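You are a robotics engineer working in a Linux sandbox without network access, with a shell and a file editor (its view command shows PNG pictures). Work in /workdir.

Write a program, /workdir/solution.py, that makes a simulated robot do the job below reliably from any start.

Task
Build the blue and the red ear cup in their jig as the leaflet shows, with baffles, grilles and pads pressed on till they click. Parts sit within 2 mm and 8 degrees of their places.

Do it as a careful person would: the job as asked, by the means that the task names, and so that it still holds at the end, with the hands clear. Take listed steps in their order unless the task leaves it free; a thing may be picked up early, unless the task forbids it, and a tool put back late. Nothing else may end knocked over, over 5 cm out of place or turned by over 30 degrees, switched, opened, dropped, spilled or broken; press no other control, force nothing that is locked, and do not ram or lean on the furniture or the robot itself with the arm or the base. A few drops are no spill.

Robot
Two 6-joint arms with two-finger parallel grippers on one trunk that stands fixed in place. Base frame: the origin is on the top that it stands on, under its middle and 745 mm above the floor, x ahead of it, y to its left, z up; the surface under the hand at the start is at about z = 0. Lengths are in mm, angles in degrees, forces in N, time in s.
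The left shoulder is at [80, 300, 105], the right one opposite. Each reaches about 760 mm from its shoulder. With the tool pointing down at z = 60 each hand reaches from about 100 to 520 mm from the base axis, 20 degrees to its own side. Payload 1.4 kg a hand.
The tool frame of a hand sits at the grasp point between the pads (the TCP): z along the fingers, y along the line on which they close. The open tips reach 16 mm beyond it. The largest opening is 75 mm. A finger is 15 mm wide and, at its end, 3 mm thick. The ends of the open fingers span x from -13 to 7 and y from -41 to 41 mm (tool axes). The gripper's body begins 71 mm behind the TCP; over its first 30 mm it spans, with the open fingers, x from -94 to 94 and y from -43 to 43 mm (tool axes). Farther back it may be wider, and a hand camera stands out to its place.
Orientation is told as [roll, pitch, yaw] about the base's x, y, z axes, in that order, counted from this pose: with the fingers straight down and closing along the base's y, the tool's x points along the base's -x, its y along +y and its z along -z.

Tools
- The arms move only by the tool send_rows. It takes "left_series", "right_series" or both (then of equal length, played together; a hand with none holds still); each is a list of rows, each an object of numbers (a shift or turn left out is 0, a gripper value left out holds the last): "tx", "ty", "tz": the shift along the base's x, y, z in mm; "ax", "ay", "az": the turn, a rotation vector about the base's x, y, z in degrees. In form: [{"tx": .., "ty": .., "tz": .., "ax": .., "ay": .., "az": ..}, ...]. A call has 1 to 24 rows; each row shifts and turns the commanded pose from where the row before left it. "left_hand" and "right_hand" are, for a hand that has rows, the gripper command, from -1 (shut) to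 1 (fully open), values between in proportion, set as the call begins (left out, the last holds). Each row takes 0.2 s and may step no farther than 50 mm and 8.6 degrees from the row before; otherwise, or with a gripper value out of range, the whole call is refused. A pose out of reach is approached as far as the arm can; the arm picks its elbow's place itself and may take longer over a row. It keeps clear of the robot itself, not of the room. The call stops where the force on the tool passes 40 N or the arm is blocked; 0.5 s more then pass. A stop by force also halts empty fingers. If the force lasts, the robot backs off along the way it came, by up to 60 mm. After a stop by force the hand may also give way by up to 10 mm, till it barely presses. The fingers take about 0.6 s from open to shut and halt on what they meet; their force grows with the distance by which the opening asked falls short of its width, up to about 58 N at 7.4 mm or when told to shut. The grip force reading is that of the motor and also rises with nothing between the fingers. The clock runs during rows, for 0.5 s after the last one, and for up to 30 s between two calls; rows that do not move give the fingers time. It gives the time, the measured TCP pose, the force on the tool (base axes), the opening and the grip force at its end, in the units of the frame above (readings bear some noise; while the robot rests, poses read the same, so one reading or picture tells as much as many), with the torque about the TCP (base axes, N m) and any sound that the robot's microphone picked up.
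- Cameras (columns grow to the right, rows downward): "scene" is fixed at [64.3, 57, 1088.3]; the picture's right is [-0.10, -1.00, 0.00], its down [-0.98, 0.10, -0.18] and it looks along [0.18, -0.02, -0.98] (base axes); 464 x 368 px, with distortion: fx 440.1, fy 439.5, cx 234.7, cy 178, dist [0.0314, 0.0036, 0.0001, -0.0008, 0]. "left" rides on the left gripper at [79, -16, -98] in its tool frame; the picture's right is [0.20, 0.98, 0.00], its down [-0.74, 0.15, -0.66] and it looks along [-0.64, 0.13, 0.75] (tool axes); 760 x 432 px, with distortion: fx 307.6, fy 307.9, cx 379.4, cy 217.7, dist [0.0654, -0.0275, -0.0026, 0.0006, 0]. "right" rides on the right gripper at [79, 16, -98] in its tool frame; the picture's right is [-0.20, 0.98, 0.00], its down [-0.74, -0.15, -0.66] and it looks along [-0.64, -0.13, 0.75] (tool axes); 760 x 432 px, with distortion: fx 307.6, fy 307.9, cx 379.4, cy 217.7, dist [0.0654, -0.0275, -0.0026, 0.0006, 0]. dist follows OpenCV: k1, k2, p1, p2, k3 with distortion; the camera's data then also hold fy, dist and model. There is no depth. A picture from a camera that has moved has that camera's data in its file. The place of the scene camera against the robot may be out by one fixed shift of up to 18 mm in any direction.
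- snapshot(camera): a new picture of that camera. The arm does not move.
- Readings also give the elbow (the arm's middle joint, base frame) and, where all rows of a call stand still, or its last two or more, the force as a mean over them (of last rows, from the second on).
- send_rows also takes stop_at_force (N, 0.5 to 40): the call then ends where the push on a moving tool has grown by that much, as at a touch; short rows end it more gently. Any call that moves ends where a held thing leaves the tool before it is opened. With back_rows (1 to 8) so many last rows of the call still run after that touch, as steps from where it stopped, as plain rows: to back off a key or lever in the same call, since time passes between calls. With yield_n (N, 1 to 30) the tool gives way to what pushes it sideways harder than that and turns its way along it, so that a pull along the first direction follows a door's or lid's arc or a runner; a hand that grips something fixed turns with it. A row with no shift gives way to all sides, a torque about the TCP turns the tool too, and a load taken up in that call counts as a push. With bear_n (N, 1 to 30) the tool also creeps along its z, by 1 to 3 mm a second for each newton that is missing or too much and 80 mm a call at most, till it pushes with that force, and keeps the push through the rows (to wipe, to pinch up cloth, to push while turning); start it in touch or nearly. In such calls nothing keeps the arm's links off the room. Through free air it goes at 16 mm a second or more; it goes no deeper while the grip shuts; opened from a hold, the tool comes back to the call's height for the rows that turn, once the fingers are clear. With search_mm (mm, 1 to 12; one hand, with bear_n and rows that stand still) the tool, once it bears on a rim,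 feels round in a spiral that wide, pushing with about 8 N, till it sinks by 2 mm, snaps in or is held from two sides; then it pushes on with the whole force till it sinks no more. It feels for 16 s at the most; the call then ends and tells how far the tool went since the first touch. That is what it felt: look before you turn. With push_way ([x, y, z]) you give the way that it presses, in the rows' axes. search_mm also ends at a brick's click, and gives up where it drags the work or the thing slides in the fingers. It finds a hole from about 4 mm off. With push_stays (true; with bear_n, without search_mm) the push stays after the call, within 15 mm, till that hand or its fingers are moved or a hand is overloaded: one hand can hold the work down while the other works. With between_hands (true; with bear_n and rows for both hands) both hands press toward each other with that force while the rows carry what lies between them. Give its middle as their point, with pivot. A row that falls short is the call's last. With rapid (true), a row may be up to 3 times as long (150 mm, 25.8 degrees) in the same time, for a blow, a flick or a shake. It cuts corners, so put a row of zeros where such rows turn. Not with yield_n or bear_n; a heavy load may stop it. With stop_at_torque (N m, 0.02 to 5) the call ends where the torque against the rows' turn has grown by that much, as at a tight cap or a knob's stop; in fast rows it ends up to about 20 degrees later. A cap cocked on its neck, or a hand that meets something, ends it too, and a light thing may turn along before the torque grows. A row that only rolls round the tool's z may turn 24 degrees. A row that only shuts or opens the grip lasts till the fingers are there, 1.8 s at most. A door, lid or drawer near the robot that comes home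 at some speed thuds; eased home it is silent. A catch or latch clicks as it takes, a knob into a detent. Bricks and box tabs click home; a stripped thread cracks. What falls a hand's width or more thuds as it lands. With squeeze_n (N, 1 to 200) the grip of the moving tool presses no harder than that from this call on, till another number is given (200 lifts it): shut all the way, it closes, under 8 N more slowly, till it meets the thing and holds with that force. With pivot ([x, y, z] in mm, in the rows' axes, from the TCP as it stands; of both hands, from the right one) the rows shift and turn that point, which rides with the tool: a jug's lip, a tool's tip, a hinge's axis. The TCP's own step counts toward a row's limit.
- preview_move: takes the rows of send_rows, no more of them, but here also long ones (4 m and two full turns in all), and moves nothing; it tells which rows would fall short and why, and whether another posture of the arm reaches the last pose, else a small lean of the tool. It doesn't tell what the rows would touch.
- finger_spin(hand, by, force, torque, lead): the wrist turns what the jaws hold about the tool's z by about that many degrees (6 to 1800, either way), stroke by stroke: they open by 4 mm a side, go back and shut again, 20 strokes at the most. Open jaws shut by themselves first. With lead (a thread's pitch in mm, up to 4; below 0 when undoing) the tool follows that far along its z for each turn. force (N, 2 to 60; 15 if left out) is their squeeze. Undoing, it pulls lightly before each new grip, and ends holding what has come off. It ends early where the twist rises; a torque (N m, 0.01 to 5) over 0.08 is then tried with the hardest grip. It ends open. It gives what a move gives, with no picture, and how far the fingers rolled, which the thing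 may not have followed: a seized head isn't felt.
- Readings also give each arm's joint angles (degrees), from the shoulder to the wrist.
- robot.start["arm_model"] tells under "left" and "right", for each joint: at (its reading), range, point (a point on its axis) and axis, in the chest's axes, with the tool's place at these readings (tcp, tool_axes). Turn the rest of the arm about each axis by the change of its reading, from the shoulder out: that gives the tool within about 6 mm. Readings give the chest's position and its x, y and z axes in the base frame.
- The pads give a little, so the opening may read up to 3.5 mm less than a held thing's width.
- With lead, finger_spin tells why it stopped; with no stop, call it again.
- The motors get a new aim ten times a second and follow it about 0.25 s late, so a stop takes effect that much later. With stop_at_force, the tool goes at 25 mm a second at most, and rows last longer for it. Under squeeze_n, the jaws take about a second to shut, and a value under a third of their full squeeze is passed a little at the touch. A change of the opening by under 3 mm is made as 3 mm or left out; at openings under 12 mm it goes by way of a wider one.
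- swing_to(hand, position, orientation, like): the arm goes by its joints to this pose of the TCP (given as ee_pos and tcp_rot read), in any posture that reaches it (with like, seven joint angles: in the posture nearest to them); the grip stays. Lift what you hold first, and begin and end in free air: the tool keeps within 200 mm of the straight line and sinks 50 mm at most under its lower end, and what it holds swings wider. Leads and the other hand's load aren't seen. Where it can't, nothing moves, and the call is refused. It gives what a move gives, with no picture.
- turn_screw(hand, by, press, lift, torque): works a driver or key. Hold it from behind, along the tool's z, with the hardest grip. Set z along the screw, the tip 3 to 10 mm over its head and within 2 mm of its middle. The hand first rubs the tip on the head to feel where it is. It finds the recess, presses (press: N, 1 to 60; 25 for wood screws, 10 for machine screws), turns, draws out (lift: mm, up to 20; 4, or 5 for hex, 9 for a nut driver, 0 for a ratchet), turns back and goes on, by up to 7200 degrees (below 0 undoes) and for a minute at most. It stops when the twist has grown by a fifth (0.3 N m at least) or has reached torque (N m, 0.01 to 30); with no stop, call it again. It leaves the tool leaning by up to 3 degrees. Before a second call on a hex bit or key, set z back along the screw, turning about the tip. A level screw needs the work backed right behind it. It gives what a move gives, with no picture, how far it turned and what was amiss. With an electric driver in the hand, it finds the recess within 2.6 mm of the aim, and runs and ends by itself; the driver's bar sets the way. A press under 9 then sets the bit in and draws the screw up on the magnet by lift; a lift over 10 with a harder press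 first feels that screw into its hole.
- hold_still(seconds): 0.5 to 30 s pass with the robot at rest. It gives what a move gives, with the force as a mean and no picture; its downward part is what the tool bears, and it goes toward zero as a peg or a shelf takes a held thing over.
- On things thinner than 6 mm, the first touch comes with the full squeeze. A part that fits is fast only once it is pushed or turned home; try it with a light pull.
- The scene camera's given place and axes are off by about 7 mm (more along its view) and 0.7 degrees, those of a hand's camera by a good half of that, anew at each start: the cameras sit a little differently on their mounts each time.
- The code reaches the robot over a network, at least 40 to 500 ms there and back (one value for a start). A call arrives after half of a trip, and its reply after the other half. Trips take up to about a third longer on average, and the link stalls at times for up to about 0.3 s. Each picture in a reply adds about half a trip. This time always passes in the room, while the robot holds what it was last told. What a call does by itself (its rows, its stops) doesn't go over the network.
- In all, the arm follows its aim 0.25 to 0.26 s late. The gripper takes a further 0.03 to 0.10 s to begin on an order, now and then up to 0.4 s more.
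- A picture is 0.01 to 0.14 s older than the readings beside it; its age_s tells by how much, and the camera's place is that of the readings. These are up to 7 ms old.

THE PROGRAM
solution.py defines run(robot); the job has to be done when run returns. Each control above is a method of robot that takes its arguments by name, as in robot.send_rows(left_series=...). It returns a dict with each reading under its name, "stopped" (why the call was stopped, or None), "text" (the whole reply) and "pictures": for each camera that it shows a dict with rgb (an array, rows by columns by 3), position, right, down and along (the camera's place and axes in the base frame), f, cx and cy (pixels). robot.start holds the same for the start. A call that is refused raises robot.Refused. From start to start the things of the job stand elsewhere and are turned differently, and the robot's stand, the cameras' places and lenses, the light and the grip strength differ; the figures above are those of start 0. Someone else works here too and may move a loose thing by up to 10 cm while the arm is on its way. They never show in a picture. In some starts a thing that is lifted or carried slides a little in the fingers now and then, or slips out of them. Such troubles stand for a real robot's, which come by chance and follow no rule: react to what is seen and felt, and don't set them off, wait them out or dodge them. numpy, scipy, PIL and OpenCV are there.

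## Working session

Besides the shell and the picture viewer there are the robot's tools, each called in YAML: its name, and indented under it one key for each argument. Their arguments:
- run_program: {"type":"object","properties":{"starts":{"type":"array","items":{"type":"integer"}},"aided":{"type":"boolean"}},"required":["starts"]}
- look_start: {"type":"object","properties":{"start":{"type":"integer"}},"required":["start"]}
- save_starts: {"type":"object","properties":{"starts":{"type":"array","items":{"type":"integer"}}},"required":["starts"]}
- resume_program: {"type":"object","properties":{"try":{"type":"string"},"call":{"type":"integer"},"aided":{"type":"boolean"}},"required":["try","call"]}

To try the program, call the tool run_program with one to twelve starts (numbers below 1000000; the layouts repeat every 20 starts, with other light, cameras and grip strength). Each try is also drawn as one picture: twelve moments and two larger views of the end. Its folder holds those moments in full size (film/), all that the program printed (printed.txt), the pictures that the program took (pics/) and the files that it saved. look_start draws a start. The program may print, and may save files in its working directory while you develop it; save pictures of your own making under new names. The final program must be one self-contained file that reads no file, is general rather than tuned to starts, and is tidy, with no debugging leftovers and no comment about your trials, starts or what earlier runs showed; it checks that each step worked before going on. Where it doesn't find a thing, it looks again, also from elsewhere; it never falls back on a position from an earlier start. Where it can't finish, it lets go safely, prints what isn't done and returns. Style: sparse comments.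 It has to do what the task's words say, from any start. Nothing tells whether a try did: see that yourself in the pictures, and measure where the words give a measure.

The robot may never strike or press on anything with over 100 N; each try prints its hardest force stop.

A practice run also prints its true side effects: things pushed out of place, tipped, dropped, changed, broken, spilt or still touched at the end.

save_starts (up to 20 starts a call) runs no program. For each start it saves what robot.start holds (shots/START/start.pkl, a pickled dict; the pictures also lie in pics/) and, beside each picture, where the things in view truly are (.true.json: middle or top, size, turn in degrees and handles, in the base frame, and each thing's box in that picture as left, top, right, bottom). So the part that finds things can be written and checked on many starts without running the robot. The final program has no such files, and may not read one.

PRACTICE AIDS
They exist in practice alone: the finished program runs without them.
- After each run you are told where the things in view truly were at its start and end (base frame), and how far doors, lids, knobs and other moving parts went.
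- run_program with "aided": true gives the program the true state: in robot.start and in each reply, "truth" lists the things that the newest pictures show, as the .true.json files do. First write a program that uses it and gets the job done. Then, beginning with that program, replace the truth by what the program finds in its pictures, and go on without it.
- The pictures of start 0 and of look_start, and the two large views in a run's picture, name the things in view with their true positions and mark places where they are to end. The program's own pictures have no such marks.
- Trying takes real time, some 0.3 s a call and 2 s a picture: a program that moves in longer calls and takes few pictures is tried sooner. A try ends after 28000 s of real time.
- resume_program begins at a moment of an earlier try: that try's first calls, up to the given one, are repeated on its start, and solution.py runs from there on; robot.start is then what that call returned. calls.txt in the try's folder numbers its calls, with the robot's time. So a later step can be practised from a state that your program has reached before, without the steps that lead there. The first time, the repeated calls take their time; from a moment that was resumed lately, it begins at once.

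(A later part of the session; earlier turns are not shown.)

```bash
cd /workdir; cat src/e_parts.py src/f_find.py
```

```text
# ---------------------------------------------------------------- the parts

MATERIALS = [None, "tint", "white", "green", "gold", "black", "grey", "mirror", "pale"]


def likeness(material, colour):
    """How well white-balanced colours suit a material, from 0 to 1."""
    total = colour.sum(-1) + 15
    r, g, b = np.moveaxis(colour, -1, 0) / total
    if material == "light":
        return np.log(total + 15)
    if material == "mirror":
        return np.full(total.shape, 0.7)
    if material == "blue":
        return ramp(b - r, 0.08, 0.22) * ramp(b - g, 0.0, 0.08)
    if material == "red":
        return ramp(r - g, 0.15, 0.3)
    if material == "gold":
        return ramp(g - b, 0.08, 0.14) * ramp(r - g, -0.02, 0.02) * ramp(g - r, -0.25, -0.18)
    if material == "green":
        return ramp(g - r, 0.08, 0.16) * ramp(g - b, 0.135, 0.19)
    if material == "mat":
        return ramp(g - r, 0.05, 0.1) * ramp(g - b, 0.02, 0.06)
    if material == "wood":
        return ramp(g - b, 0.03, 0.05) * (r > g) * (r - g < 0.07) * (g - b < 0.11) * ramp(total, 170, 230)
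    if material == "snow":
        return likeness("white", colour) * (1 - likeness("wood", colour))
    neutral = 1 - ramp(np.ptp([r, g, b], axis=0), 0.07, 0.17)
    if material == "pale":
        return np.maximum(neutral * ramp(total, -60, 220), 0.7 * ramp(np.maximum(r, b) - g, 0.02, 0.06))
    if material == "black":
        return neutral * (1 - ramp(total, 170, 300))
    return neutral * (1 if material == "shaded" else ramp(total, 110, 220))


class Shape:
    """A turned part. Its profile runs round the solid part, outward along the bottom: (r, z, material, sharp)."""

    CELL = 0.1

    def __init__(self, profile, block=None):
        self.corners = np.array([p[:2] for p in profile], float)
        self.radius, self.height = self.corners[:, 0].max(), max(self.corners[:, 1].max(), block[2][1] if block else 0)
        self.faces = np.roll(self.corners, -1, 0) - self.corners
        self.normals = unit(self.faces[:, ::-1] * [1, -1])
        self.block = block
        cells = np.stack(np.meshgrid(np.arange(0, self.radius + 1, self.CELL), np.arange(-1, self.height + 1, self.CELL)), -1)
        offsets = cells[:, :, None] - self.corners
        along = np.clip(np.sum(offsets * self.faces, -1) / np.sum(self.faces ** 2, -1), 0, 1)
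        nearest = np.argmin(np.linalg.norm(offsets - along[..., None] * self.faces, axis=-1), -1)
        solid = np.zeros(cells.shape[:2], np.uint8)
        cv2.fillPoly(solid, [np.int32((self.corners + [0, 1]) / self.CELL)], 1)
        self.section = solid * np.uint8([MATERIALS.index(p[2]) for p in profile])[nearest]
        self.distances = self.CELL * cv2.distanceTransform(np.pad(1 - solid, ((120, 120), (0, 120)), constant_values=1), cv2.DIST_L2, 5)
        rims = []
        for i, (r, z, _, sharp) in enumerate(profile):
            if r > 0 and sharp >= 0:
                out = ring(1, 0, int(np.clip(2.4 * r, 20, 60)))
                sides = [out * n[0] + Z * n[1] for n in self.normals[[i - 1, i]]]
                rims.append(np.c_[out * r + Z * z, np.cross(Z, out), *sides, np.full(len(out), sharp)])
        if block:
            rims += list(self.block_rims())
        self.rims = np.vstack(rims)

    def block_rims(self):
        long, short, (low, high), wall = self.block
        for inset, way in ((0, 1), (wall, -1)):
            corners = np.array([[1, 1, 0], [-1, 1, 0], [-1, -1, 0], [1, -1, 0], [1, 1, 0]]) * [long - inset, short - inset, 0]
            for a, b in zip(corners, corners[1:]):
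                out = np.cross(unit(b - a), Z)
                edges = [(a + high * Z, b + high * Z, Z, way * out, 1)]
                if way > 0:
                    edges += [(a + low * Z, b + low * Z, Z, out, 1), (b + low * Z, b + high * Z, out, unit(b - a), 0)]
                for first, last, one, other, sharp in edges:
                    points, ways = spread([first, last], [int(np.linalg.norm(last - first) / 1.6)], 0.1)
                    yield np.c_[points, ways, np.tile(np.r_[one, other, sharp], (len(points), 1))]

    def material_at(self, points):
        x, y, z = np.moveaxis(points, -1, 0)
        rows, columns = self.section.shape
        found = self.section[np.clip((z + 1) / self.CELL + 0.5, 0, rows - 1).astype(int),
                             np.minimum(np.hypot(x, y) / self.CELL + 0.5, columns - 1).astype(int)]
        if self.block:
            long, short, (low, high), _ = self.block
            found[(np.abs(x) < long) & (np.abs(y) < short) & (z > low) & (z < high)] = MATERIALS.index("white")
        return found

    def distance(self, points):
        """How far points lie from the part, up to about 12 mm."""
        x, y, z = np.moveaxis(points, -1, 0)
        rows, columns = self.distances.shape
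        found = self.distances[np.clip((z + 13) / self.CELL + 0.5, 0, rows - 1).astype(int),
                               np.minimum(np.hypot(x, y) / self.CELL + 0.5, columns - 1).astype(int)]
        if self.block:
            long, short, (low, high), _ = self.block
            found = np.minimum(found, np.linalg.norm(np.maximum(
                np.abs(points - Z * (low + high) / 2) - [long, short, (high - low) / 2], 0), axis=-1))
        return found

    def cast(self, eye, points):
        """The material that rays from the eye through these points meet, and how far before the points."""
        rays = unit(points - eye)
        size = np.hypot(self.radius, self.height / 2)
        lengths = (rays @ (Z * self.height / 2 - eye))[:, None] + np.arange(-size, size, 0.6)
        met = self.material_at(np.float32(eye) + np.float32(rays)[:, None] * np.float32(lengths)[..., None])
        first = np.arange(len(rays)), np.argmax(met > 0, 1)
        return met[first], np.where(met[first] > 0, np.linalg.norm(points - eye, axis=1) - lengths[first], -np.inf)

    def edges(self, eye):
        """Points and directions of the edges seen from the eye, with the material on either side."""
        points, ways, one, other, sharp = np.split(self.rims, [3, 6, 9, 12], 1)
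        facing = [np.sum((eye - points) * n, 1) > 0 for n in (one, other)]
        chosen = (facing[0] != facing[1]) | (facing[0] & (sharp[:, 0] > 0))
        points, ways = [points[chosen]], [ways[chosen]]
        for corner, face, (out, up) in zip(self.corners, self.faces, self.normals):
            cosine = (out * corner[0] - up * (eye[2] - corner[1])) / (out * np.hypot(*eye[:2]) + 1e-9)
            if abs(cosine) < 1 and out > 0.2:
                count = int(np.linalg.norm(face) / 1.5)
                for side in (1, -1):
                    R = turn(Z * np.degrees(np.arctan2(eye[1], eye[0]) + side * np.arccos(cosine)))[:, ::2]
                    points.append((corner + (np.arange(count)[:, None] + 0.5) / max(count, 1) * face) @ R.T)
                    ways.append(np.tile(R @ unit(face), (count, 1)))
        points, ways = np.vstack(points), np.vstack(ways)
        across = unit(np.cross(ways, points - eye))
        materials, before = self.cast(eye, np.vstack([points - 0.4 * across, points + 0.4 * across]))
        seen = before.reshape(2, -1).max(0) < 5
        return points[seen], across[seen], materials.reshape(2, -1).T[seen]


def profile_of(material, *corners):
    return [(c[0], c[1], c[3] if len(c) > 3 else material, c[2] if len(c) > 2 else 0) for c in corners]


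SHAPES = {
    "shell": Shape(profile_of("tint", (6.25, 0), (23.3, 0, 1), (26.3, 4.9), (27.4, 7.6), (28, 17), (28, 24.2, 1), (25.2, 24.2, 1),
                              (25.2, 16), (24.4, 8), (22.1, 2.5), (6.25, 2.5))),
    "lens": Shape(profile_of("white", (0, 0), (4.9, 0, 1), (5.8, 1), (5.8, 3), (9.1, 3, 1, "pale"), (9.1, 11, 1), (3.7, 11, 1),
                             (2.8, 10.1, 1), (2.8, 5), (0, 5))),
    "board": Shape(profile_of("green", (0, 0, 0, "white"), (1.5, 0, 0, "white"), (2.5, 1.2, 0, "white"), (2.5, 4.9, -1), (15, 4.9),
                              (15, 6), (0, 6)), block=(6.7, 4.7, (6.0, 14.0), 1.4)),
    "baffle": Shape(profile_of("tint", (10.4, 0), (23.8, 0), (25, 1), (25, 3.9, -1), (28, 3.9), (28, 8), (10.4, 8, 1))),
    "driver": Shape(profile_of("black", (0, 0), (10, 0), (10, 7, -1), (20, 7), (20, 11.5), (18.3, 12.1, 1, "gold"), (0, 12.1))),
    "grille": Shape(profile_of("grey", (20.9, 0, 0, "mirror"), (22.5, 0, 0, "mirror"), (22.5, 6.8, 1), (21.9, 7.5), (0, 7.5), (0, 6.3), (20.9, 6.3, -1))),
    "pad": Shape(profile_of("black", (22.5, 0), (28.2, 0), (29, 3.8), (29, 10), (28.1, 12.2), (26.1, 14.8), (21.8, 17), (18.7, 15.7),
                            (15.7, 12.4), (15.4, 8.2), (22.5, 7.5, -1))),
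}
CLOSED_CUP = Shape(profile_of("tint", (0, 0), (23.3, 0), (26.3, 4.9), (27.4, 7.6), (28, 17), (28, 28.3, 1), (10.4, 28.3, 1), (10.4, 20), (0, 20)))


class Part:
    def __init__(self, kind, colour, pose):
        self.kind, self.colour, self.pose, self.shape = kind, colour, pose, SHAPES[kind]
        self.agreement, self.cup = 0.0, None
        self.clicked = self.checked = self.sought = False
        self.shunts = 0

    @property
    def middle(self):
        return apply(self.pose, Z * self.shape.height / 2)

    @property
    def lowest(self):
        return apply(self.pose, self.shape.rims[:, :3])[:, 2].min()

    @property
    def tilt(self):
        return angle_between(self.pose[:3, 2], Z)

    def suits(self, materials, colours):
        fits = np.ones(colours.shape[:-1], np.float32)
        for code in np.unique(materials[materials > 0]):
            name = self.colour if MATERIALS[code] == "tint" else MATERIALS[code]
            seen = colours[materials == code]
            at_least = 0.6 * likeness("shaded", seen) if name in ("white", "grey") else 0.3 * (self.kind in ("driver", "shell"))
            fits[materials == code] = at_least + (1 - at_least) * likeness(name, seen)
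        return fits

    def hides(self, picture, points):
        to_part = inverse(self.pose)
        return self.shape.cast(apply(to_part, picture.pose[:3, 3]), apply(to_part, points))[1] > 1

    def match(self, picture, pose, reach, others=()):
        """Finds the part's edges in a picture: points, pixels per mm of their shift, misses in pixels, quality."""
        points, across, materials = self.shape.edges(apply(inverse(pose), picture.pose[:3, 3]))
        world, across = apply(pose, points), across @ pose[:3, :3].T
        pixels = picture.project(world)
        shown = picture.shows(pixels)
        for other in others:
            shown[shown] = ~other.hides(picture, world[shown])
        if shown.sum() < 8:
            return np.zeros((0, 8))
        points, world, across, materials, pixels = (a[shown] for a in (points, world, across, materials, pixels))
        ways = unit(picture.project(world + 0.1 * np.cross(across, unit(world - picture.pose[:3, 3]))) - pixels)
        shift = (picture.project(world + 0.1 * across) - pixels) * 10
        normals = ways[:, ::-1] * [-1, 1]
        scale = np.sum(normals * shift, 1)
        normals *= np.sign(scale)[:, None]
        steps, colour, change = picture.across_edges(pixels, normals, reach, self.kind == "grille")
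        trust = 1
        for side, way in ((0, 1), (1, -1)):
            beside, own = np.roll(colour, 3 * way, 1), materials[:, side]
            unlike = 1 - 0.7 * self.suits(materials[:, 1 - side], beside)
            trust = trust * (0.03 + np.where(own[:, None] > 0, self.suits(own, beside), unlike))
        strength = np.linalg.norm(change, axis=-1) / np.sqrt(colour.sum(-1) + 60)
        offset, strength = best_edges(steps, strength, trust)
        return np.c_[points, across * np.abs(scale)[:, None] @ pose[:3, :3], -offset, ramp(strength, 0.08, 0.4)]

    def fit(self, pictures, reaches, leeway, others=(), slack=1.0):
        """Fits the pose to the edges in these pictures, each of which may be out by about the slack."""
        guess, count = self.pose, len(pictures)
        stiffness = np.diag(1 / np.r_[leeway, [slack] * 3 * count] ** 2)
        self.shifts = np.zeros((count, 3))
        for reach in reaches:
            rows, edges = [], []
            for i, picture in enumerate(pictures):
                found = self.match(picture, shifted(self.pose, self.shifts[i]), max(reach * picture.scale_at(self.middle), 1.6), others)
                slopes = found[:, 3:6] @ self.pose[:3, :3].T
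                levers = apply(self.pose, found[:, :3]) - self.middle
                rows.append(np.c_[slopes, np.radians(np.cross(levers, slopes)), np.kron(np.eye(count)[i], slopes)])
                edges.append(found[:, 6:])
            J, (miss, quality) = np.vstack(rows), np.vstack(edges).T
            if len(miss) < 20:
                self.agreement = 0.0
                return self
            scale = np.maximum(reach / 2.5 * np.linalg.norm(J[:, :3], axis=1), 0.6)
            centre = frame(p=Z * self.shape.height / 2)
            away = np.r_[step_between(guess @ centre, self.pose @ centre), self.shifts.ravel()]
            change = np.zeros(len(away))
            for _ in range(4):
                weight = quality / (1 + ((miss + J @ change) / scale) ** 2) ** 2 / (2 * scale) ** 2
                information = J.T @ (J * weight[:, None]) + stiffness
                change = -np.linalg.solve(information, J.T @ (weight * miss) + stiffness @ away)
            self.pose = nudged(self.pose @ centre, change[:6]) @ inverse(centre)
            self.shifts += change[6:].reshape(-1, 3)
        self.agreement = np.mean(quality * (np.abs(miss + J @ change) < 0.9))
        return self


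# ---------------------------------------------------------------- finding things

CELL = 2.0
TABLE_HALF, TABLE_DEPTH = 605.0, 445.0  # the top's extent, from the jig's middle
BOARD_TOP, POST_TOP, POST_RADIUS, CARTON_TOP = 6.0, 14.0, 18.0, 110.0
LEAFLET_HALF, LEAFLET_SLOPE, LEAFLET_TOP = 210.0, 2.75, 270.0
# What each kind of part looks like from above, at which heights, and the radius of its hollow.
LOOKS = {"baffle": (None, (18, 10), -1), "shell": (None, (18,), -1), "pad": ("black", (10,), 13), "driver": ("gold", (10,), -1),
         "grille": ("rough", (18, 10), -1), "board": ("green", (10,), 7), "lens": ("snow", (18, 10), -1)}


def disc(radius, hole=-1.0):
    steps = np.arange(-int(radius / CELL) - 1, int(radius / CELL) + 2) * CELL
    distance = np.hypot(steps[:, None], steps)
    return np.float32((distance <= radius) & (distance > hole))


def mean_over(layer, mask):
    return cv2.filter2D(np.float32(layer), -1, mask / mask.sum(), borderType=cv2.BORDER_CONSTANT)


class Plan:
    """Pictures laid onto a level: how much each cell looks like each material."""

    def __init__(self, pictures, low, high, z, materials):
        xs, ys = np.arange(low[0], high[0], CELL), np.arange(low[1], high[1], CELL)
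        self.cells = np.stack(np.broadcast_arrays(xs[:, None], ys, z), -1)
        self.mean, self.most = ({m: np.zeros(self.cells.shape[:2], np.float32) for m in materials} for _ in range(2))
        self.weight = np.zeros(self.cells.shape[:2], np.float32)
        for picture in pictures:
            rays = np.float32(self.cells - picture.pose[:3, 3])
            lengths = np.linalg.norm(rays, axis=-1)
            near = (rays @ np.float32(picture.pose[:3, 2]) > 0.5 * lengths) & (rays[..., 2] < -0.38 * lengths)
            pixels = picture.project(self.cells[near])
            shown = picture.shows(pixels)
            near[near] = shown
            colours = picture.colours(pixels[shown])
            weight = (250 * rays[near, 2] / lengths[near] ** 2) ** 2
            self.weight[near] += weight
            for material in materials:
                value = (picture.sample(picture.roughness(), pixels[shown]) * likeness("shaded", colours)
                         if material == "rough" else likeness(material, colours))
                self.mean[material][near] += weight * value
                self.most[material][near] = np.maximum(self.most[material][near], value)
        for material in materials:
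            self.mean[material] /= self.weight + 1e-3

    def peaks(self, score, apart, count):
        score, found = score.copy(), []
        while len(found) < count and score.max() > 0.06:
            place = self.cells[np.unravel_index(np.argmax(score), score.shape)]
            found.append((score.max(), place))
            score[np.linalg.norm(self.cells - place, axis=-1) < apart] = 0
        return found


class Ground:
    """Heights of the top and of all that stands fixed on it; without pictures, the worst that is likely."""

    def __init__(self, jig, pictures=(), doubt=0.0):
        self.low, high = np.array([-140.0, jig[1, 3] - 720]), np.array([860, jig[1, 3] + 720])
        plan = Plan(pictures, self.low, high, BOARD_TOP, ("mat", "wood"))
        self.cells = plan.cells
        x, y = plan.cells[..., 0], plan.cells[..., 1]
        u, v = np.moveaxis(apply(inverse(jig), plan.cells)[..., :2], -1, 0)
        self.mat, wood = (mean_over(plan.most[m], disc(3)) > 0.6 for m in ("mat", "wood"))
        self.wood = wood & ~self.mat & (u < 170)
        self.plate = (np.abs(u) < JIG_HALF[0] + 1) & (np.abs(v) < JIG_HALF[1] + 1)
        self.unknown = ~(self.mat | wood | self.plate)
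        nearest = tuple(distance_transform_edt(~(self.mat | wood), return_distances=False, return_indices=True))
        self.level = np.float32(np.where(self.plate, JIG_TOP, BOARD_TOP * self.wood[nearest]))
        self.fixed = self.level.copy()
        from_nest = np.hypot(u, np.abs(v) - NEST_Y["blue"])
        self.fixed[(from_nest > NEST_INNER - 2) & (from_nest < NEST_OUTER + 1)] = JIG_TOP + NEST_HEIGHT
        wide = cv2.morphologyEx(np.uint8(~self.mat), cv2.MORPH_OPEN, np.ones((36, 36), np.uint8)) > 0
        self.fixed[wide & (u > 240) & (np.abs(v) > 340)] = CARTON_TOP
        self.fixed[(x < 100) & (np.abs(np.abs(y) - 300) < 104)] = 12
        self.fixed[np.hypot(x - 60, np.abs(y) - 300) < 45] = 130
        self.fixed[np.hypot(x, y) < 58] = 50
        self.fixed[np.hypot(x, y) < 30] = 900
        self.fixed[(np.abs(v) > TABLE_HALF - 4 - doubt) | (u > TABLE_DEPTH - 4)] = 900
        foot = self.find_leaflet(u > 110) if pictures else jig @ frame(p=135 * X)
        u, v = np.moveaxis(apply(inverse(foot), self.cells)[..., :2], -1, 0)
        under = (u > -4) & (np.abs(v) < LEAFLET_HALF + (8 if pictures else 100))
        self.fixed[under] = np.maximum(self.fixed, np.minimum(20 + LEAFLET_SLOPE * u, LEAFLET_TOP))[under]
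        self.snug, self.padded = (cv2.dilate(self.fixed, np.uint8(disc(margin))) for margin in (4, 12))

    def find_leaflet(self, beyond):
        """The foot of the standing leaflet, a long straight edge beyond the jig."""
        steps = np.arange(-15, 16) * CELL, np.arange(-125, 126) * CELL
        window = np.stack(np.broadcast_arrays(steps[0][:, None], steps[1], 0), -1)
        covered, best = np.float32(~self.mat & ~self.wood & beyond), (-1, None)
        for yaw in np.arange(-12, 12.1, 1.5):
            u, v = np.moveaxis(apply(frame(turn(-Z * yaw)), window)[..., :2], -1, 0)
            inside = (u > 0) & (u < 8) & (np.abs(v) < LEAFLET_HALF)
            outside = (u > -14) & (u < 8) & (np.abs(v) < LEAFLET_HALF + 30) & ~inside
            score = mean_over(covered, np.float32(inside)) - mean_over(covered, np.float32(outside))
            score[self.cells[..., 0] > 660] = 0
            place = np.unravel_index(np.argmax(score), score.shape)
            if score[place] > best[0]:
                best = score[place], frame(turn(Z * yaw), self.cells[place])
        trace("leaflet", best[0], best[1][:3, 3], turn_of(best[1][:3, :3]))  # DEV
        return best[1]

    def account_for(self, part):
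        """The top is bare where a part hid it, but for the post that it may rest on."""
        distance = np.linalg.norm((self.cells - part.middle)[..., :2], axis=-1)
        self.unknown &= distance > part.shape.radius + 9
        if part.lowest > BOARD_TOP + 4 and part.kind in ("baffle", "grille") and not self.at(self.plate, part.middle):
            self.unknown |= distance < POST_RADIUS

    def gap_under(self, part):
        rims = apply(part.pose, part.shape.rims[:, :3])
        return np.percentile(rims[:, 2] - self.at(self.level, rims), 2)

    def at(self, layer, points):
        index = np.clip(np.rint((np.asarray(points)[..., :2] - self.low) / CELL).astype(int), 0, np.array(layer.shape) - 1)
        return layer[index[..., 0], index[..., 1]]


def good_views(pictures, middle, radius, count):
    """The pictures that show a place best, from sides that differ."""
    rated = []
    for picture in pictures:
        ray = unit(picture.pose[:3, 3] - middle)
        if ray[2] > 0.4 and -ray @ picture.pose[:3, 2] > 0.55:
            shown = picture.shows(picture.project(middle + ring(radius + 3, 0, 12))).mean()
            if shown > 0.6:
                rated.append([shown ** 3 * picture.scale_at(middle) * ray[2], ray, picture])
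    chosen = []
    while rated and len(chosen) < count:
        _, ray, picture = rated.pop(int(np.argmax([r[0] for r in rated])))
        chosen.append(picture)
        for other in rated:
            other[0] *= 1 - 0.6 * ramp(other[1] @ ray, 0.7, 1.0)
    return chosen


def likely_axes(kind, level_only):
    """Ways in which a part may lie."""
    if level_only:
        return [turn(Z * yaw) for yaw in ((0, 45, 90, 135) if kind == "board" else (0,))]
    tilts = {"lens": (45, 90, 135, 180), "driver": (20, 35), "board": (20,)}.get(kind, (15,))
    return [turn(turn(Z * way) @ X * tilt) @ R for tilt in tilts for way in range(0, 360, {90: 24, 180: 360}.get(tilt, 60))
            for R in likely_axes(kind, True)[::2]]


def hole_agrees(lens, views):
    """From 0 to 1: whether the views show a dark hole in the one end of a lens, and none in the other."""
    votes, weights = [0.5], [0.1]
    for picture, shift in zip(views, lens.shifts):
        facing = unit(picture.pose[:3, 3] - lens.middle) @ lens.pose[:3, 2]
        z, radius = (lens.shape.height, 6.4) if facing > 0 else (0, 3.8)
        hole, face = (picture.colours(picture.project(apply(lens.pose, ring(r, z, 8)) + shift)).sum(-1) + 20 for r in (1.3, radius))
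        dark = ramp(np.median(face) / np.mean(hole), 1.1, 1.3)
        votes.append(dark if facing > 0 else 1 - dark)
        weights.append(ramp(abs(facing), 0.3, 0.6))
    return np.average(votes, weights=weights)


def fit_at(kind, colour, place, pictures, gap_under, others):
    """The best fit of a part about a place, with its agreement."""
    shape = SHAPES[kind]
    views = good_views(pictures, place, shape.radius, 5)
    others = [p for p in others if np.linalg.norm(p.middle - place) < 75]

    def rough(R, middle, lift=0.0):
        part = Part(kind, colour, frame(R, middle - R[:, 2] * shape.height / 2))
        part.pose[2, 3] += lift - gap_under(part)
        part.fit(views[:3], (6, 3.5), [10, 10, 3, 6, 6, 20], others)
        return part.fit(views[:3], (2,), [5, 5, 3, 8, 8, 10], others)

    def fine(part):
        part.fit(views, (3, 2), [5, 5, 4, 10, 10, 10], others)
        part.fit(views, (1.5, 1.5), [5, 5, 4, 10, 10, 10], others)
        part.agreement *= 1 - ramp(abs(gap_under(part) - 3), 7, 16)
        if kind == "lens":
            part.agreement *= 0.6 + 0.4 * ramp(hole_agrees(part, views), 0.1, 0.6)
        return part

    def ranked(parts):
        return sorted(parts, key=lambda p: -p.agreement)

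    if not views:
        return None
    tried = [rough(R, place, lift) for lift in {"baffle": (8, 0), "grille": (6, 0)}.get(kind, (0,)) for R in likely_axes(kind, True)]
    best = ranked(tried)[0]
    if best.agreement < 0.6 or kind in ("lens", "board"):
        middles = [place] if best.agreement < 0.35 else [place, best.middle] if kind == "lens" else [best.middle]
        tried += [rough(R, middle) for middle in middles for R in likely_axes(kind, False)]
    best = ranked(fine(part) for part in ranked(tried)[:5])[0]
    for _ in range(2):
        if 0.33 < best.agreement < 0.6:
            steps = np.vstack([np.eye(6), -np.eye(6)]) * [2.5, 2.5, 2.5, 14, 14, 20]
            best = ranked([best] + [fine(Part(kind, colour, nudged(best.pose, step))) for step in steps])[0]
    return best


def look_alike(kind, colour, plan, free, on_plate):
    """How much each free cell looks like the middle of this kind of part."""
    radius, (material, _, hole) = SHAPES[kind].radius, LOOKS[kind]
    if kind == "lens" and plan.cells[0, 0, 2] > 15:
        # On the pale jig it stands out only by its dark hole and its bright top.
        light = cv2.GaussianBlur(plan.mean["light"], (0, 0), 0.5)
        round_hole = np.min([np.roll(light, step[:2], (0, 1)) for step in np.rint(ring(3, 0, 8)).astype(int)], 0)
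        top = mean_over(light, disc(7)) - cv2.dilate(mean_over(light, disc(3)), np.uint8(disc(15, 12)))
        return free * on_plate * np.maximum(1.5 * (round_hole - light), 0.5 + top)
    if kind == "lens":
        free = free & ~on_plate
    layer = plan.mean[colour or material] * free
    score = mean_over(layer, disc(radius, hole)) - 0.6 * mean_over(layer, disc(radius + 14, radius + 5))
    if kind == "board":
        green = plan.mean["mat"] * free
        score += mean_over((1 - green) * free * (plan.weight > 0.05), disc(5)) * mean_over(green, disc(14, 9)) ** 2
    return free * score


def likely_places(kind, colour, plans, ground, known, count):
    """The places that look most like this kind of part."""
    radius, rated, places = SHAPES[kind].radius, [], []
    for plan in (plans[z] for z in LOOKS[kind][1]):
        free = ground.at(ground.padded, plan.cells) < 25
        for part in known:
            free &= np.linalg.norm((plan.cells - part.middle)[..., :2], axis=-1) > part.shape.radius + 1
        rated += plan.peaks(look_alike(kind, colour, plan, free, ground.at(ground.plate, plan.cells)), radius + 5, count)
    for _, place in sorted(rated, key=lambda r: -r[0]):
        if all(np.linalg.norm((place - other)[:2]) > radius for other in places):
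            places.append(place)
    return places


def find_parts(wanted, pictures, ground, known, low, high):
    """Looks for the wanted (kind, colour) pairs in a window of the top; the known parts are left out."""
    plans = {10: Plan(pictures, low, high, 10, ("snow", "green", "mat", "gold", "black", "rough", "blue", "red")),
             18: Plan(pictures, low, high, 18, ("light", "rough", "blue", "red"))}
    found = []
    for kind, colour in sorted(set(wanted), key=lambda w: (list(LOOKS).index(w[0]), w[1])):
        count, fits = wanted.count((kind, colour)), []
        for place in likely_places(kind, colour, plans, ground, known + found, count + 4):
            if sum(p.agreement > 0.68 for p in fits) >= count:
                break
            part = fit_at(kind, colour, place, pictures, ground.gap_under, known + found)
            trace("fit", kind, colour, place, part and (round(part.agreement, 2), part.middle.round(1), round(part.tilt)))  # DEV
            if part is not None and part.agreement > 0.38 and ground.at(ground.padded, part.middle) < 25:
                fits.append(part)
        for part in sorted(fits, key=lambda p: -p.agreement):
            apart = [np.linalg.norm(part.middle - p.middle) / max(part.shape.radius, p.shape.radius) for p in known + found]
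            if count and min(apart, default=1) > 0.7:
                found.append(part)
                count -= 1
    return found
```

```bash
cd /workdir; cat src/c_pic.py src/d_jig.py; cat dev/devtools.py
```

```text
# ---------------------------------------------------------------- pictures

# A finger's outline as it shows, in the tool's frame, y counted outward from its pad.
FINGER = np.array([[6.1, 20.6, -45.3], [6, 7.6, -13.8], [6, 2.8, 13.7], [6, 0.2, 13.7], [-6.5, -0.2, 13.7],
                   [-46.7, 1.8, -32.3]])
FINGER_ROOT = np.array([[6.1, 24, -60.3], [6.1, 2, -60.3], [-30, 24, -60.3], [-70, 3, -52.3], [-46.7, 12, -32.3],
                        [-6.5, 2.8, 13.7]])


def camera_frame(data):
    return frame(nearest_rotation(np.array([data["right"], data["down"], data["along"]]).T), data["position"])


def finger_points(shape, gap, side):
    return (shape + Y * (gap if gap > 0.5 else -2.2) / 2) * [1, side, 1]


class Picture:
    """A hand camera's picture with the arm's state when it was taken."""

    def __init__(self, data, arm):
        self.arm, self.raw = arm, np.ascontiguousarray(data["rgb"])
        self.focus, self.centre = np.array([data["f"], data["fy"]]), np.array([data["cx"], data["cy"]])
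        self.lens = np.array(data["dist"], float)
        self.angles, self.lag, self.gap = arm.angles.copy(), arm.lag, arm.gap
        self.jig_view = None
        self.update()

    def update(self):
        self.tool = self.arm.pose_at(self.angles, self.lag)
        self.pose = self.tool @ self.arm.mount
        self.free = self.free_of_hand()

    def pixels(self, seen):
        """Pixels of points given in the camera's frame."""
        depth = np.maximum(seen[..., 2], 1e-3)
        x, y = seen[..., 0] / depth, seen[..., 1] / depth
        r = np.minimum(x * x + y * y, 2.6)
        k1, k2, p1, p2, k3 = self.lens
        g = 1 + r * (k1 + r * (k2 + r * k3))
        bent = np.stack([x * g + 2 * p1 * x * y + p2 * (r + 2 * x * x),
                         y * g + p1 * (r + 2 * y * y) + 2 * p2 * x * y], -1)
        return np.clip(bent * self.focus + self.centre, -9000, 9000)

    def project(self, points):
        return self.pixels((points - self.pose[:3, 3]) @ self.pose[:3, :3])

    def scale_at(self, point):
        """Pixels per millimetre."""
        return self.focus[0] / max((point - self.pose[:3, 3]) @ self.pose[:3, 2], 30)

    def on_level(self, pixels, z):
        K = np.array([[self.focus[0], 0, self.centre[0]], [0, self.focus[1], self.centre[1]], [0, 0, 1]])
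        flat = cv2.undistortPoints(np.array(pixels, float).reshape(-1, 1, 2), K, self.lens)[:, 0]
        rays = np.c_[flat, np.ones(len(flat))] @ self.pose[:3, :3].T
        return self.pose[:3, 3] + rays * ((z - self.pose[2, 3]) / np.minimum(rays[:, 2], -1e-3))[:, None]

    def free_of_hand(self):
        mask = np.ones(self.raw.shape[:2], np.uint8)
        to_camera = inverse(self.arm.mount)
        for side in (1, -1):
            corners = finger_points(np.vstack([FINGER, FINGER_ROOT]), self.gap, side)
            for piece in (corners[[1, 2, 3, 4, 5, 11]], corners[[0, 1, 3, 5, 6, 7, 8, 9]]):
                outline = cv2.convexHull(np.int32(self.pixels(apply(to_camera, piece)) * 8))
                cv2.fillConvexPoly(mask, outline, 0, cv2.LINE_8, 3)
        mask[-90:, 60:-60] = 0
        mask[:2] = mask[-2:] = mask[:, :2] = mask[:, -2:] = 0
        return cv2.erode(mask, np.ones((5, 5), np.uint8))

    def sample(self, image, pixels, how=cv2.INTER_LINEAR):
        flat = np.float32(pixels).reshape(-1, 2)
        padded = np.zeros((-(-max(len(flat), 1) // 256) * 256, 2), np.float32)
        padded[:len(flat)] = flat
        values = cv2.remap(image, padded.reshape(-1, 256, 2), None, how)
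        return values.reshape((-1,) + image.shape[2:])[:len(flat)].reshape(pixels.shape[:-1] + image.shape[2:])

    def colours(self, pixels):
        return self.sample(self.raw, pixels) * self.arm.gains

    def roughness(self):
        grey = cv2.GaussianBlur(np.float32(self.raw).mean(-1), (0, 0), 0.8)
        return ramp(np.hypot(*np.gradient(grey)) / (grey + 20), 0.01, 0.05)

    @cached_property
    def unspeckled(self):
        """The picture with small dark spots filled in; thin dark lines stay."""
        strokes = [cv2.line(np.zeros((19, 19), np.uint8), (9 - x, 9 - y), (9 + x, 9 + y), 1)
                   for x, y, _ in np.rint(ring(9, 0, 16)[:8]).astype(int).tolist()]
        return np.min([cv2.morphologyEx(self.raw, cv2.MORPH_CLOSE, stroke) for stroke in strokes], 0)

    def shows(self, pixels):
        return self.sample(self.free, pixels, cv2.INTER_NEAREST) > 0

    def across_edges(self, pixels, normals, reach, perforated=False):
        """Colours along short lines across edges, with their rates of change."""
        steps = np.arange(-reach - 2.5, reach + 2.51, 0.5)
        line = pixels[:, None] + steps[:, None] * normals[:, None]
        along = normals[:, None, ::-1] * [0.8, -0.8]
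        image = self.unspeckled if perforated else self.raw
        colour = sum(np.float32(self.sample(image, line + k * along, cv2.INTER_CUBIC)) for k in (-1, 0, 1))
        colour *= self.arm.gains / 3
        return steps, colour, gaussian_filter1d(colour, 1.3, axis=1, order=1) * 2


def best_edges(steps, strength, trust=1.0):
    """Offset and strength of the best edge on each line."""
    reach = steps[-1] - 2.5
    inner = strength[:, 1:-1]
    peaks = np.zeros_like(strength)
    peaks[:, 1:-1] = inner * ((inner >= strength[:, :-2]) & (inner >= strength[:, 2:]))
    peaks = np.maximum(peaks, 0) * trust * (np.abs(steps) <= reach)
    k = np.clip(np.argmax(np.sqrt(peaks) * np.exp(-0.35 * (steps / reach) ** 2), 1), 1, len(steps) - 2)
    rows = np.arange(len(k))
    a, b, c = strength[rows, k - 1], strength[rows, k], strength[rows, k + 1]
    return steps[k] + np.clip(0.25 * (a - c) / np.minimum(a - 2 * b + c, -1e-6), -0.5, 0.5), peaks[rows, k]


def edge_normals(project, points, ways, inward):
    """Pixels of edge points, and the unit normals there that point to the inner side."""
    pixels = project(points)
    normals = unit(project(points + 0.1 * ways) - pixels)[:, ::-1] * [-1, 1]
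    side = np.sign(np.sum((project(points + 0.1 * inward) - pixels) * normals, 1))
    return pixels, normals * side[:, None]


def fit_pose(pose, misses, scale, prior, spread_of_prior):
    """Robust least squares on misses(pose), in pixels; gives the pose and its information matrix."""
    stiffness = np.diag(1 / np.asarray(spread_of_prior, float) ** 2) if np.ndim(spread_of_prior) == 1 else spread_of_prior
    for _ in range(3):
        miss = misses(pose)
        J = np.array([(misses(nudged(pose, 0.02 * e)) - miss) / 0.02 for e in np.eye(6)]).T
        weight = 1 / (1 + (miss / scale) ** 2) ** 2 / (2 * scale) ** 2
        information = J.T @ (J * weight[:, None])
        pose = nudged(pose, np.linalg.solve(information + stiffness,
                                            stiffness @ step_between(pose, prior) - J.T @ (weight * miss)))
    return pose, information


def find_camera_mount(arm, pictures):
    """Fits the camera's place on the hand to the outline of the open fingers."""
    mean = Picture.__new__(Picture)
    mean.__dict__.update(pictures[0].__dict__, raw=np.mean([np.float32(p.raw) for p in pictures], 0))
    points, ways, inward = [], [], []
    for side in (1, -1):
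        corners = finger_points(FINGER, np.median([p.gap for p in pictures]), side)
        p, w = spread(corners, (16, 12, 3, 5, 24), 0.15)
        points.append(p), ways.append(w), inward.append(corners[[1, 3, 5]].mean(0) - p)
    points, ways, inward = np.vstack(points), np.vstack(ways), np.vstack(inward)
    tool = given = inverse(arm.given_mount)
    for reach in (32, 20, 10, 5, 3, 2, 2):
        pixels, normals = edge_normals(lambda p: mean.pixels(apply(tool, p)), points, ways, inward)
        steps, colour, change = mean.across_edges(pixels, normals, reach)
        offset, strength = best_edges(steps, -change[..., 1] / (colour[..., 1] + 15))
        good = strength > 0.03
        found = pixels + offset[:, None] * normals
        tool, _ = fit_pose(tool, lambda T: np.sum((mean.pixels(apply(T, points)) - found) * normals, 1)[good],
                           reach / 3, given, [8, 8, 8, 0.25, 0.25, 0.25])
    trace("mount", arm.side, (inverse(tool) - arm.given_mount)[:3, 3].round(1), np.mean(good & (np.abs(offset) < 1)).round(2))  # DEV
    if np.mean(good & (np.abs(offset) < 1)) < 0.6:
        raise Trouble("the %s fingers were not made out" % arm.side)
    arm.mount = inverse(tool)


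# ---------------------------------------------------------------- the jig

JIG_TOP = 8.0
JIG_HALF = np.array([49.4, 104.2])
NEST_Y = {"blue": 52.0, "red": -52.0}
NEST_OUTER, NEST_INNER, NEST_HEIGHT = 32.0, 27.7, 6.5
LABEL_X, LABEL_HALF = (-47.3, -34.1), 17.0


def jig_edges():
    """Points, directions and kinds (0 plate, 1 label, 2 and 3 a nest's outer and inner rim) of the jig's edges."""
    x, y = JIG_HALF
    pieces = [spread([(x, y, 0), (-x, y, 0), (-x, -y, 0), (x, -y, 0), (x, y, 0)], (20, 40, 20, 40), 0.04) + (0,)]
    for middle in NEST_Y.values():
        (near, far), low, high = LABEL_X, middle - LABEL_HALF, middle + LABEL_HALF
        pieces.append(spread([(near, low, 0), (far, low, 0), (far, high, 0), (near, high, 0)], (4, 10, 4), 0.15) + (1,))
        for kind, radius, way in ((2, NEST_OUTER, 1), (3, NEST_INNER, -1)):
            pieces.append((ring(radius, NEST_HEIGHT) + middle * Y, way * np.cross(Z, ring(1)), kind))
    return (np.vstack([p[0] for p in pieces]), np.vstack([p[1] for p in pieces]),
            np.concatenate([np.full(len(p[0]), p[2]) for p in pieces]))


JIG_EDGES = jig_edges()


def spot_jig(picture):
    """A first guess at the jig's pose: a pale plate with a blue and a red label, on the green top."""
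    cell = 3.0
    xs, ys = np.arange(60, 560, cell), np.arange(-400, 400, cell)
    pixels = picture.project(np.stack(np.broadcast_arrays(xs[:, None], ys, JIG_TOP), -1))
    colour, shown = picture.colours(pixels) + 4, picture.shows(pixels)
    r, g, b = np.moveaxis(colour / colour.sum(-1, keepdims=True), -1, 0)
    layers = [np.float32(layer * shown) for layer in (
        (np.ptp([r, g, b], axis=0) < 0.09) & (colour.mean(-1) > 75), g - r > 0.12, b - r > 0.22, r - g > 0.25)]
    layers[1] *= g > b
    layers[2] *= b > g
    u, v = np.meshgrid(np.arange(-26, 27) * cell, np.arange(-44, 45) * cell, indexing="ij")
    best = (0, None)
    for yaw in range(-15, 16, 3):
        x, y = apply(frame(turn(-Z * yaw)), np.stack([u, v, 0 * u], -1)).transpose(2, 0, 1)[:2]
        outside = np.maximum(np.abs(x) - JIG_HALF[0], np.abs(y) - JIG_HALF[1])
        labels = [(np.abs(x - np.mean(LABEL_X)) < 9) & (np.abs(y - middle) < 20) for middle in NEST_Y.values()]
        masks = [outside < 0, (outside > 0) & (outside < 20)] + labels
        score = 1
        for layer, mask in zip(layers, masks):
            score = score * (0.1 + cv2.filter2D(layer, -1, np.float32(mask / mask.sum()), borderType=cv2.BORDER_CONSTANT))
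        i, j = np.unravel_index(np.argmax(score), score.shape)
        if score[i, j] > best[0]:
            best = (score[i, j], frame(turn(Z * yaw), (xs[i], ys[j], JIG_TOP)))
    return best


def fit_jig(picture, guess, reaches, leeway, hidden=None):
    """The jig's pose as this picture sees it, its information matrix, and how many edge points agree."""
    points, ways, kinds = JIG_EDGES
    pose = guess
    for reach in reaches:
        pixels, normals = edge_normals(lambda p: picture.project(apply(pose, p)), points, ways, np.cross(Z, ways))
        steps, colour, change = picture.across_edges(pixels, normals, reach)
        kind = kinds[:, None]
        strength = np.where(kind == 0, change[..., ::2].mean(-1), np.where(kind == 1, -change[..., 1], change.mean(-1)))
        outer, inner = np.roll(colour, 5, 1), np.roll(colour, -5, 1)
        pale = np.where(kind == 1, outer.min(-1) / (outer.max(-1) + 1), inner.min(-1) / (inner.max(-1) + 1))
        green = ramp((outer[..., 1] - outer[..., 0]) / (outer.sum(-1) + 10), 0.0, 0.06)
        offset, strength = best_edges(steps, strength, ramp(pale, 0.55, 0.75) * np.where(kind == 0, 0.3 + 0.7 * green, 1))
        found = pixels + offset[:, None] * normals
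        shown = picture.shows(pixels) & picture.shows(found) & ((kinds < 2) | (reach < 6))
        if hidden is not None:
            shown &= ~hidden(apply(pose, points))
        good = shown & (strength > 4)
        if good.sum() < 30:
            return guess, np.zeros((6, 6)), 0, 0.0

        def misses(T):
            return np.sum((picture.project(apply(T, points[good])) - found[good]) * normals[good], 1)

        pose, information = fit_pose(pose, misses, max(reach / 3, 0.6), guess, leeway)
    agreeing = int(np.sum(np.abs(misses(pose)) < 0.6))
    return pose, information, agreeing, agreeing / shown.sum()


def balance_colours(arm, pictures, jig):
    """Scales the camera's colours so that the jig's plate looks a light grey."""
    plate = apply(jig, np.stack(np.broadcast_arrays(np.arange(-30, 46, 5.0)[:, None], np.arange(-100, 101, 5), 0), -1))
    seen = []
    for picture in pictures:
        pixels = picture.project(plate)
        seen.append(picture.sample(picture.raw, pixels)[picture.shows(pixels)] + 1.0)
    seen = np.vstack(seen)
    clear = seen[seen.max(1) < 250]
    arm.gains = np.float32(190 / np.median(seen[:, 1]) / np.median(clear / clear[:, 1:2], 0))


def calibrate(arms, pictures, jig):
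    """Fits the arms' errors and the jig's place to all views of the jig; gives the jig's pose."""
    count = len(ERROR_SPREAD)
    views = [p for p in pictures if p.jig_view is not None]
    stiffness = np.diag(np.r_[np.tile(1 / ERROR_SPREAD ** 2, len(arms)), 1e-6, 1e-6, 1e-4])
    for _ in range(4):
        A = stiffness.copy()
        b = -stiffness @ np.concatenate([arm.errors for arm in arms] + [np.zeros(3)])
        for i, arm in enumerate(arms):
            # The readings are within a few millimetres where the arm starts.
            drift = [(arm.modelled(arm.zero, 0, arm.errors + 0.02 * e) - arm.rest)[:3, 3] for e in np.eye(count + 1, count)]
            J, own = (drift[:-1] - drift[-1]).T / 0.02, slice(count * i, count * (i + 1))
            A[own, own] += J.T @ J / 9
            b[own] -= J.T @ drift[-1] / 9
        for picture in views:
            arm, (seen, information) = picture.arm, picture.jig_view

            def misses(errors):
                return step_between(jig, arm.modelled(picture.angles, picture.lag, errors) @ arm.mount @ seen)

            miss = misses(arm.errors)
            J = np.zeros((6, len(b)))
            first = count * arms.index(arm)
            J[:, first:first + count] = np.array([misses(arm.errors + 0.02 * e) - miss for e in np.eye(count)]).T / 0.02
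            J[[0, 1, 5], [-3, -2, -1]] = -1
            weight = np.linalg.inv(np.linalg.inv(information + 1e-4 * np.eye(6)) + np.diag([0.1] * 3 + [0.01] * 3))
            weight /= max(1, np.sqrt(miss @ weight @ miss) / 4)
            A += J.T @ weight @ J
            b -= J.T @ weight @ miss
        change = np.linalg.solve(A, b)
        for i, arm in enumerate(arms):
            arm.errors = arm.errors + change[count * i:count * (i + 1)]
        jig = nudged(jig, np.r_[change[-3:-1], 0, 0, 0, change[-1]])
    for picture in pictures:
        picture.update()
    return jig


import numpy as np, pickle, time, glob, os, sys, types
def source(dev=True):
    s=''.join(open(f).read() for f in sorted(glob.glob('/workdir/src/[a-z]_*.py')))
    if not dev: s=''.join(l for l in s.splitlines(True) if not l.rstrip().endswith('# DEV'))
    return s
def load():
    m=types.ModuleType('sol'); sys.modules['sol']=m
    src=source(); open('/tmp/sol_%d.py'%os.getpid(),'w').write(src)
    exec(compile(src,'/tmp/sol_%d.py'%os.getpid(),'exec'),m.__dict__); return m
class Rec:
    def __init__(s,m,robot):
        s.m=m; s.robot=robot; s.f=open('log.txt','w',buffering=1); s.t0=time.time(); s.pics=[]; s.sends=[]; s.sights=[]; m.trace=s; s.n=0; s.truth=None; s.troubles=0; s.most=7; s.cap=4000
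        np.set_printoptions(precision=2,suppress=True,linewidth=220)
        s.truths=[]; snap=robot.snapshot
        def snapshot(**k):
            r=snap(**k); s.truths.append(r.get('truth')); return r
        robot.snapshot=snapshot
        s.calls=0
        def counted(f):
            def g(**k):
                s.calls+=1; return f(**k)
            return g
        for name in ('snapshot','send_rows','preview_move','swing_to','hold_still'): setattr(robot,name,counted(getattr(robot,name)))
    def __call__(s,kind,*a):
        if kind=='bench': s.bench=a[0]; return
        if kind=='step':
            b=a[0]; s.f.write(f'step {a[1]} {a[2]} call {s.calls}\n'); os.makedirs('state',exist_ok=True)
            if not os.path.exists('state/ground.pkl'): pickle.dump(b.ground,open('state/ground.pkl','wb'))
            ids={id(v):k for k,v in dict(s.m.SHAPES,closed=s.m.CLOSED_CUP,robot=s.robot,ground=b.ground,pictures=b.pictures).items()}
            class P(pickle.Pickler):
                def persistent_id(_,o): return 'reply' if any(o is x.reply for x in b.arms) else ids.get(id(o))
            with open(f'state/{s.calls}.pkl','wb') as f: P(f).dump(b)
            return
        if kind=='picture':
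            p,d=a; p.index=len(s.pics); s.pics.append(p); s.f.write(f'  pic {p.index} {p.arm.side}\n'); return
        if kind=='sight':
            part,p,step=a; s.sights.append((p.index,part.kind,part.colour,s.m.inverse(p.pose)@part.pose,part.agreement))
            T=[t for t in s.truths[p.index] or [] if KIND.get(t['name'])==part.kind]
            t=T and min(T,key=lambda t:np.linalg.norm(t['centre']-part.middle))
            s.f.write(f"  sight {part.kind} pic {p.index} agr {part.agreement:.2f} at {part.middle.round(1)} tilt {part.tilt:.1f} moved {step[:3].round(1)}"+(f" TRUE {t['centre']} t{t['tilt']} y{t['yaw']}" if t else '')+"\n"); return
        if kind=='send':
            arm,aims,before,r,o=a; s.n+=1
            ex=[l for l in r['text'].split('\n') if not l.startswith(('left_','right_','chest','time_s')) and 'joints allow' not in l]
            s.truth=r.get('truth',s.truth)
            s.sends.append((arm.side,aims[-1],before,arm.angles,arm.force,arm.moment,r['time_s']))
            T=arm.pose
            s.f.write(f"    {r['time_s']:.0f}s {arm.side[0]} n{len(aims)} tip {(T[:3,3]+16*T[:3,2]).round(1)} F {arm.force} gap {arm.gap} {o if o else ''} {ex if ex else ''}\n"); return
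        if kind=='clear': return
        s.f.write(f'[{time.time()-s.t0:.0f}] '+kind+' '+' '.join(str(x) for x in a)+'\n')
        s.troubles+=kind=='TROUBLE'
        if s.troubles>=s.most or time.time()-s.t0>s.cap: s.most=s.cap=1e9; raise SystemError('dev guard')
    def save(s,bench,**more):
        for a in bench.arms: a.robot=a.reply=None
        r=bench.robot; bench.robot=None
        for p in s.pics:
            for k in('free','cache','unspeckled'): p.__dict__.pop(k,None)
        pickle.dump(dict(bench=bench,pics=s.pics,sends=s.sends,sights=s.sights,truths=s.truths,start={k:v for k,v in s.robot.start.items()},**more),open('data.pkl','wb'))
def unpickle(run):
    d=pickle.load(open(f'/workdir/runs/{run}/data.pkl','rb'))
    m=sys.modules['sol']; b=d['bench']
    for p in d['pics']:
        if not hasattr(p,'lag'): p.lag=p.slack*m.LAG
    if len(b.arms[0].errors)==26:
        for arm in b.arms: arm.gains=np.ones(3,np.float32); e=arm.errors; arm.errors=np.r_[e[:12],np.zeros(10),e[20:25]]
        b.jig=m.calibrate(b.arms,d['pics'],b.jig)
        for arm in b.arms: m.balance_colours(arm,[p for p in d['pics'] if p.arm is arm and p.jig_view is not None],b.jig)
    for p in d['pics']: p.free=p.free_of_hand()
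    return d
KIND={'cup shell':'shell','lamp lens':'lens','round lamp board':'board','speaker driver':'driver','baffle ring':'baffle','speaker grille':'grille','ear pad':'pad'}
def truth_parts(m,truth):
    out=[]; seen={}
    for t in truth:
        k=KIND.get(t['name'])
        if k is None: continue
        n=seen[k]=seen.get(k,-1)+1
        p=m.Part(k,('blue','red')[n%2] if k in('shell','baffle') else None,m.frame(m.turn([0,0,t['yaw']]),np.array(t['centre'])-[0,0,m.SHAPES[k].height/2]))
        if t['tilt']==0: p.pose[2,3]=t['foot_top_z'][0]
        p.t=t; out.append(p)
    return out
def layout_truth(n):
    import json
    return (lambda d:d if isinstance(d,list) else d['things'])(json.load(open(f'/workdir/shots/{n%20}/pics/000_scene.true.json')))
def overlay(m,pic,part,size=300,half=None,gamma=.7,others=()):
    import cv2
    c=pic.project(part.middle); h=half or (part.shape.radius+7)*pic.scale_at(part.middle)*1.15; k=size/2/h
    im=cv2.warpAffine(pic.raw,np.array([[k,0,size/2-k*c[0]],[0,k,size/2-k*c[1]]]),(size,size),flags=cv2.INTER_CUBIC)
    im=((im/255.)**gamma*255).astype(np.uint8)
    f=part.match(pic,part.pose,1.5,others)
    for q,e,w in zip(pic.project(m.apply(part.pose,f[:,:3])),f[:,6],f[:,7]):
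        cv2.circle(im,tuple(np.int32((k*(q-c)+size/2)*4)),5,(255,255,0) if w>.3 and abs(e)<.9 else (255,0,255),-1,cv2.LINE_AA,2)
    return im
def sheet(ims,cols,path='/tmp/v.png'):
    import cv2
    ims=list(ims)
    while len(ims)%cols: ims.append(ims[0]*0)
    cv2.imwrite(path,np.vstack([np.hstack(ims[i:i+cols]) for i in range(0,len(ims),cols)])[...,::-1])

def restore(m,robot,run,call):
    d=f'/workdir/runs/{run}/state/'
    known=dict(m.SHAPES,closed=m.CLOSED_CUP,robot=robot,ground=pickle.load(open(d+'ground.pkl','rb')),pictures=[],reply=robot.start)
    class U(pickle.Unpickler):
        def persistent_load(_,k): return known[k]
    b=U(open(d+f'{call}.pkl','rb')).load()
    m.Bench=lambda robot:b; m.survey=lambda bench:None
    return b
```

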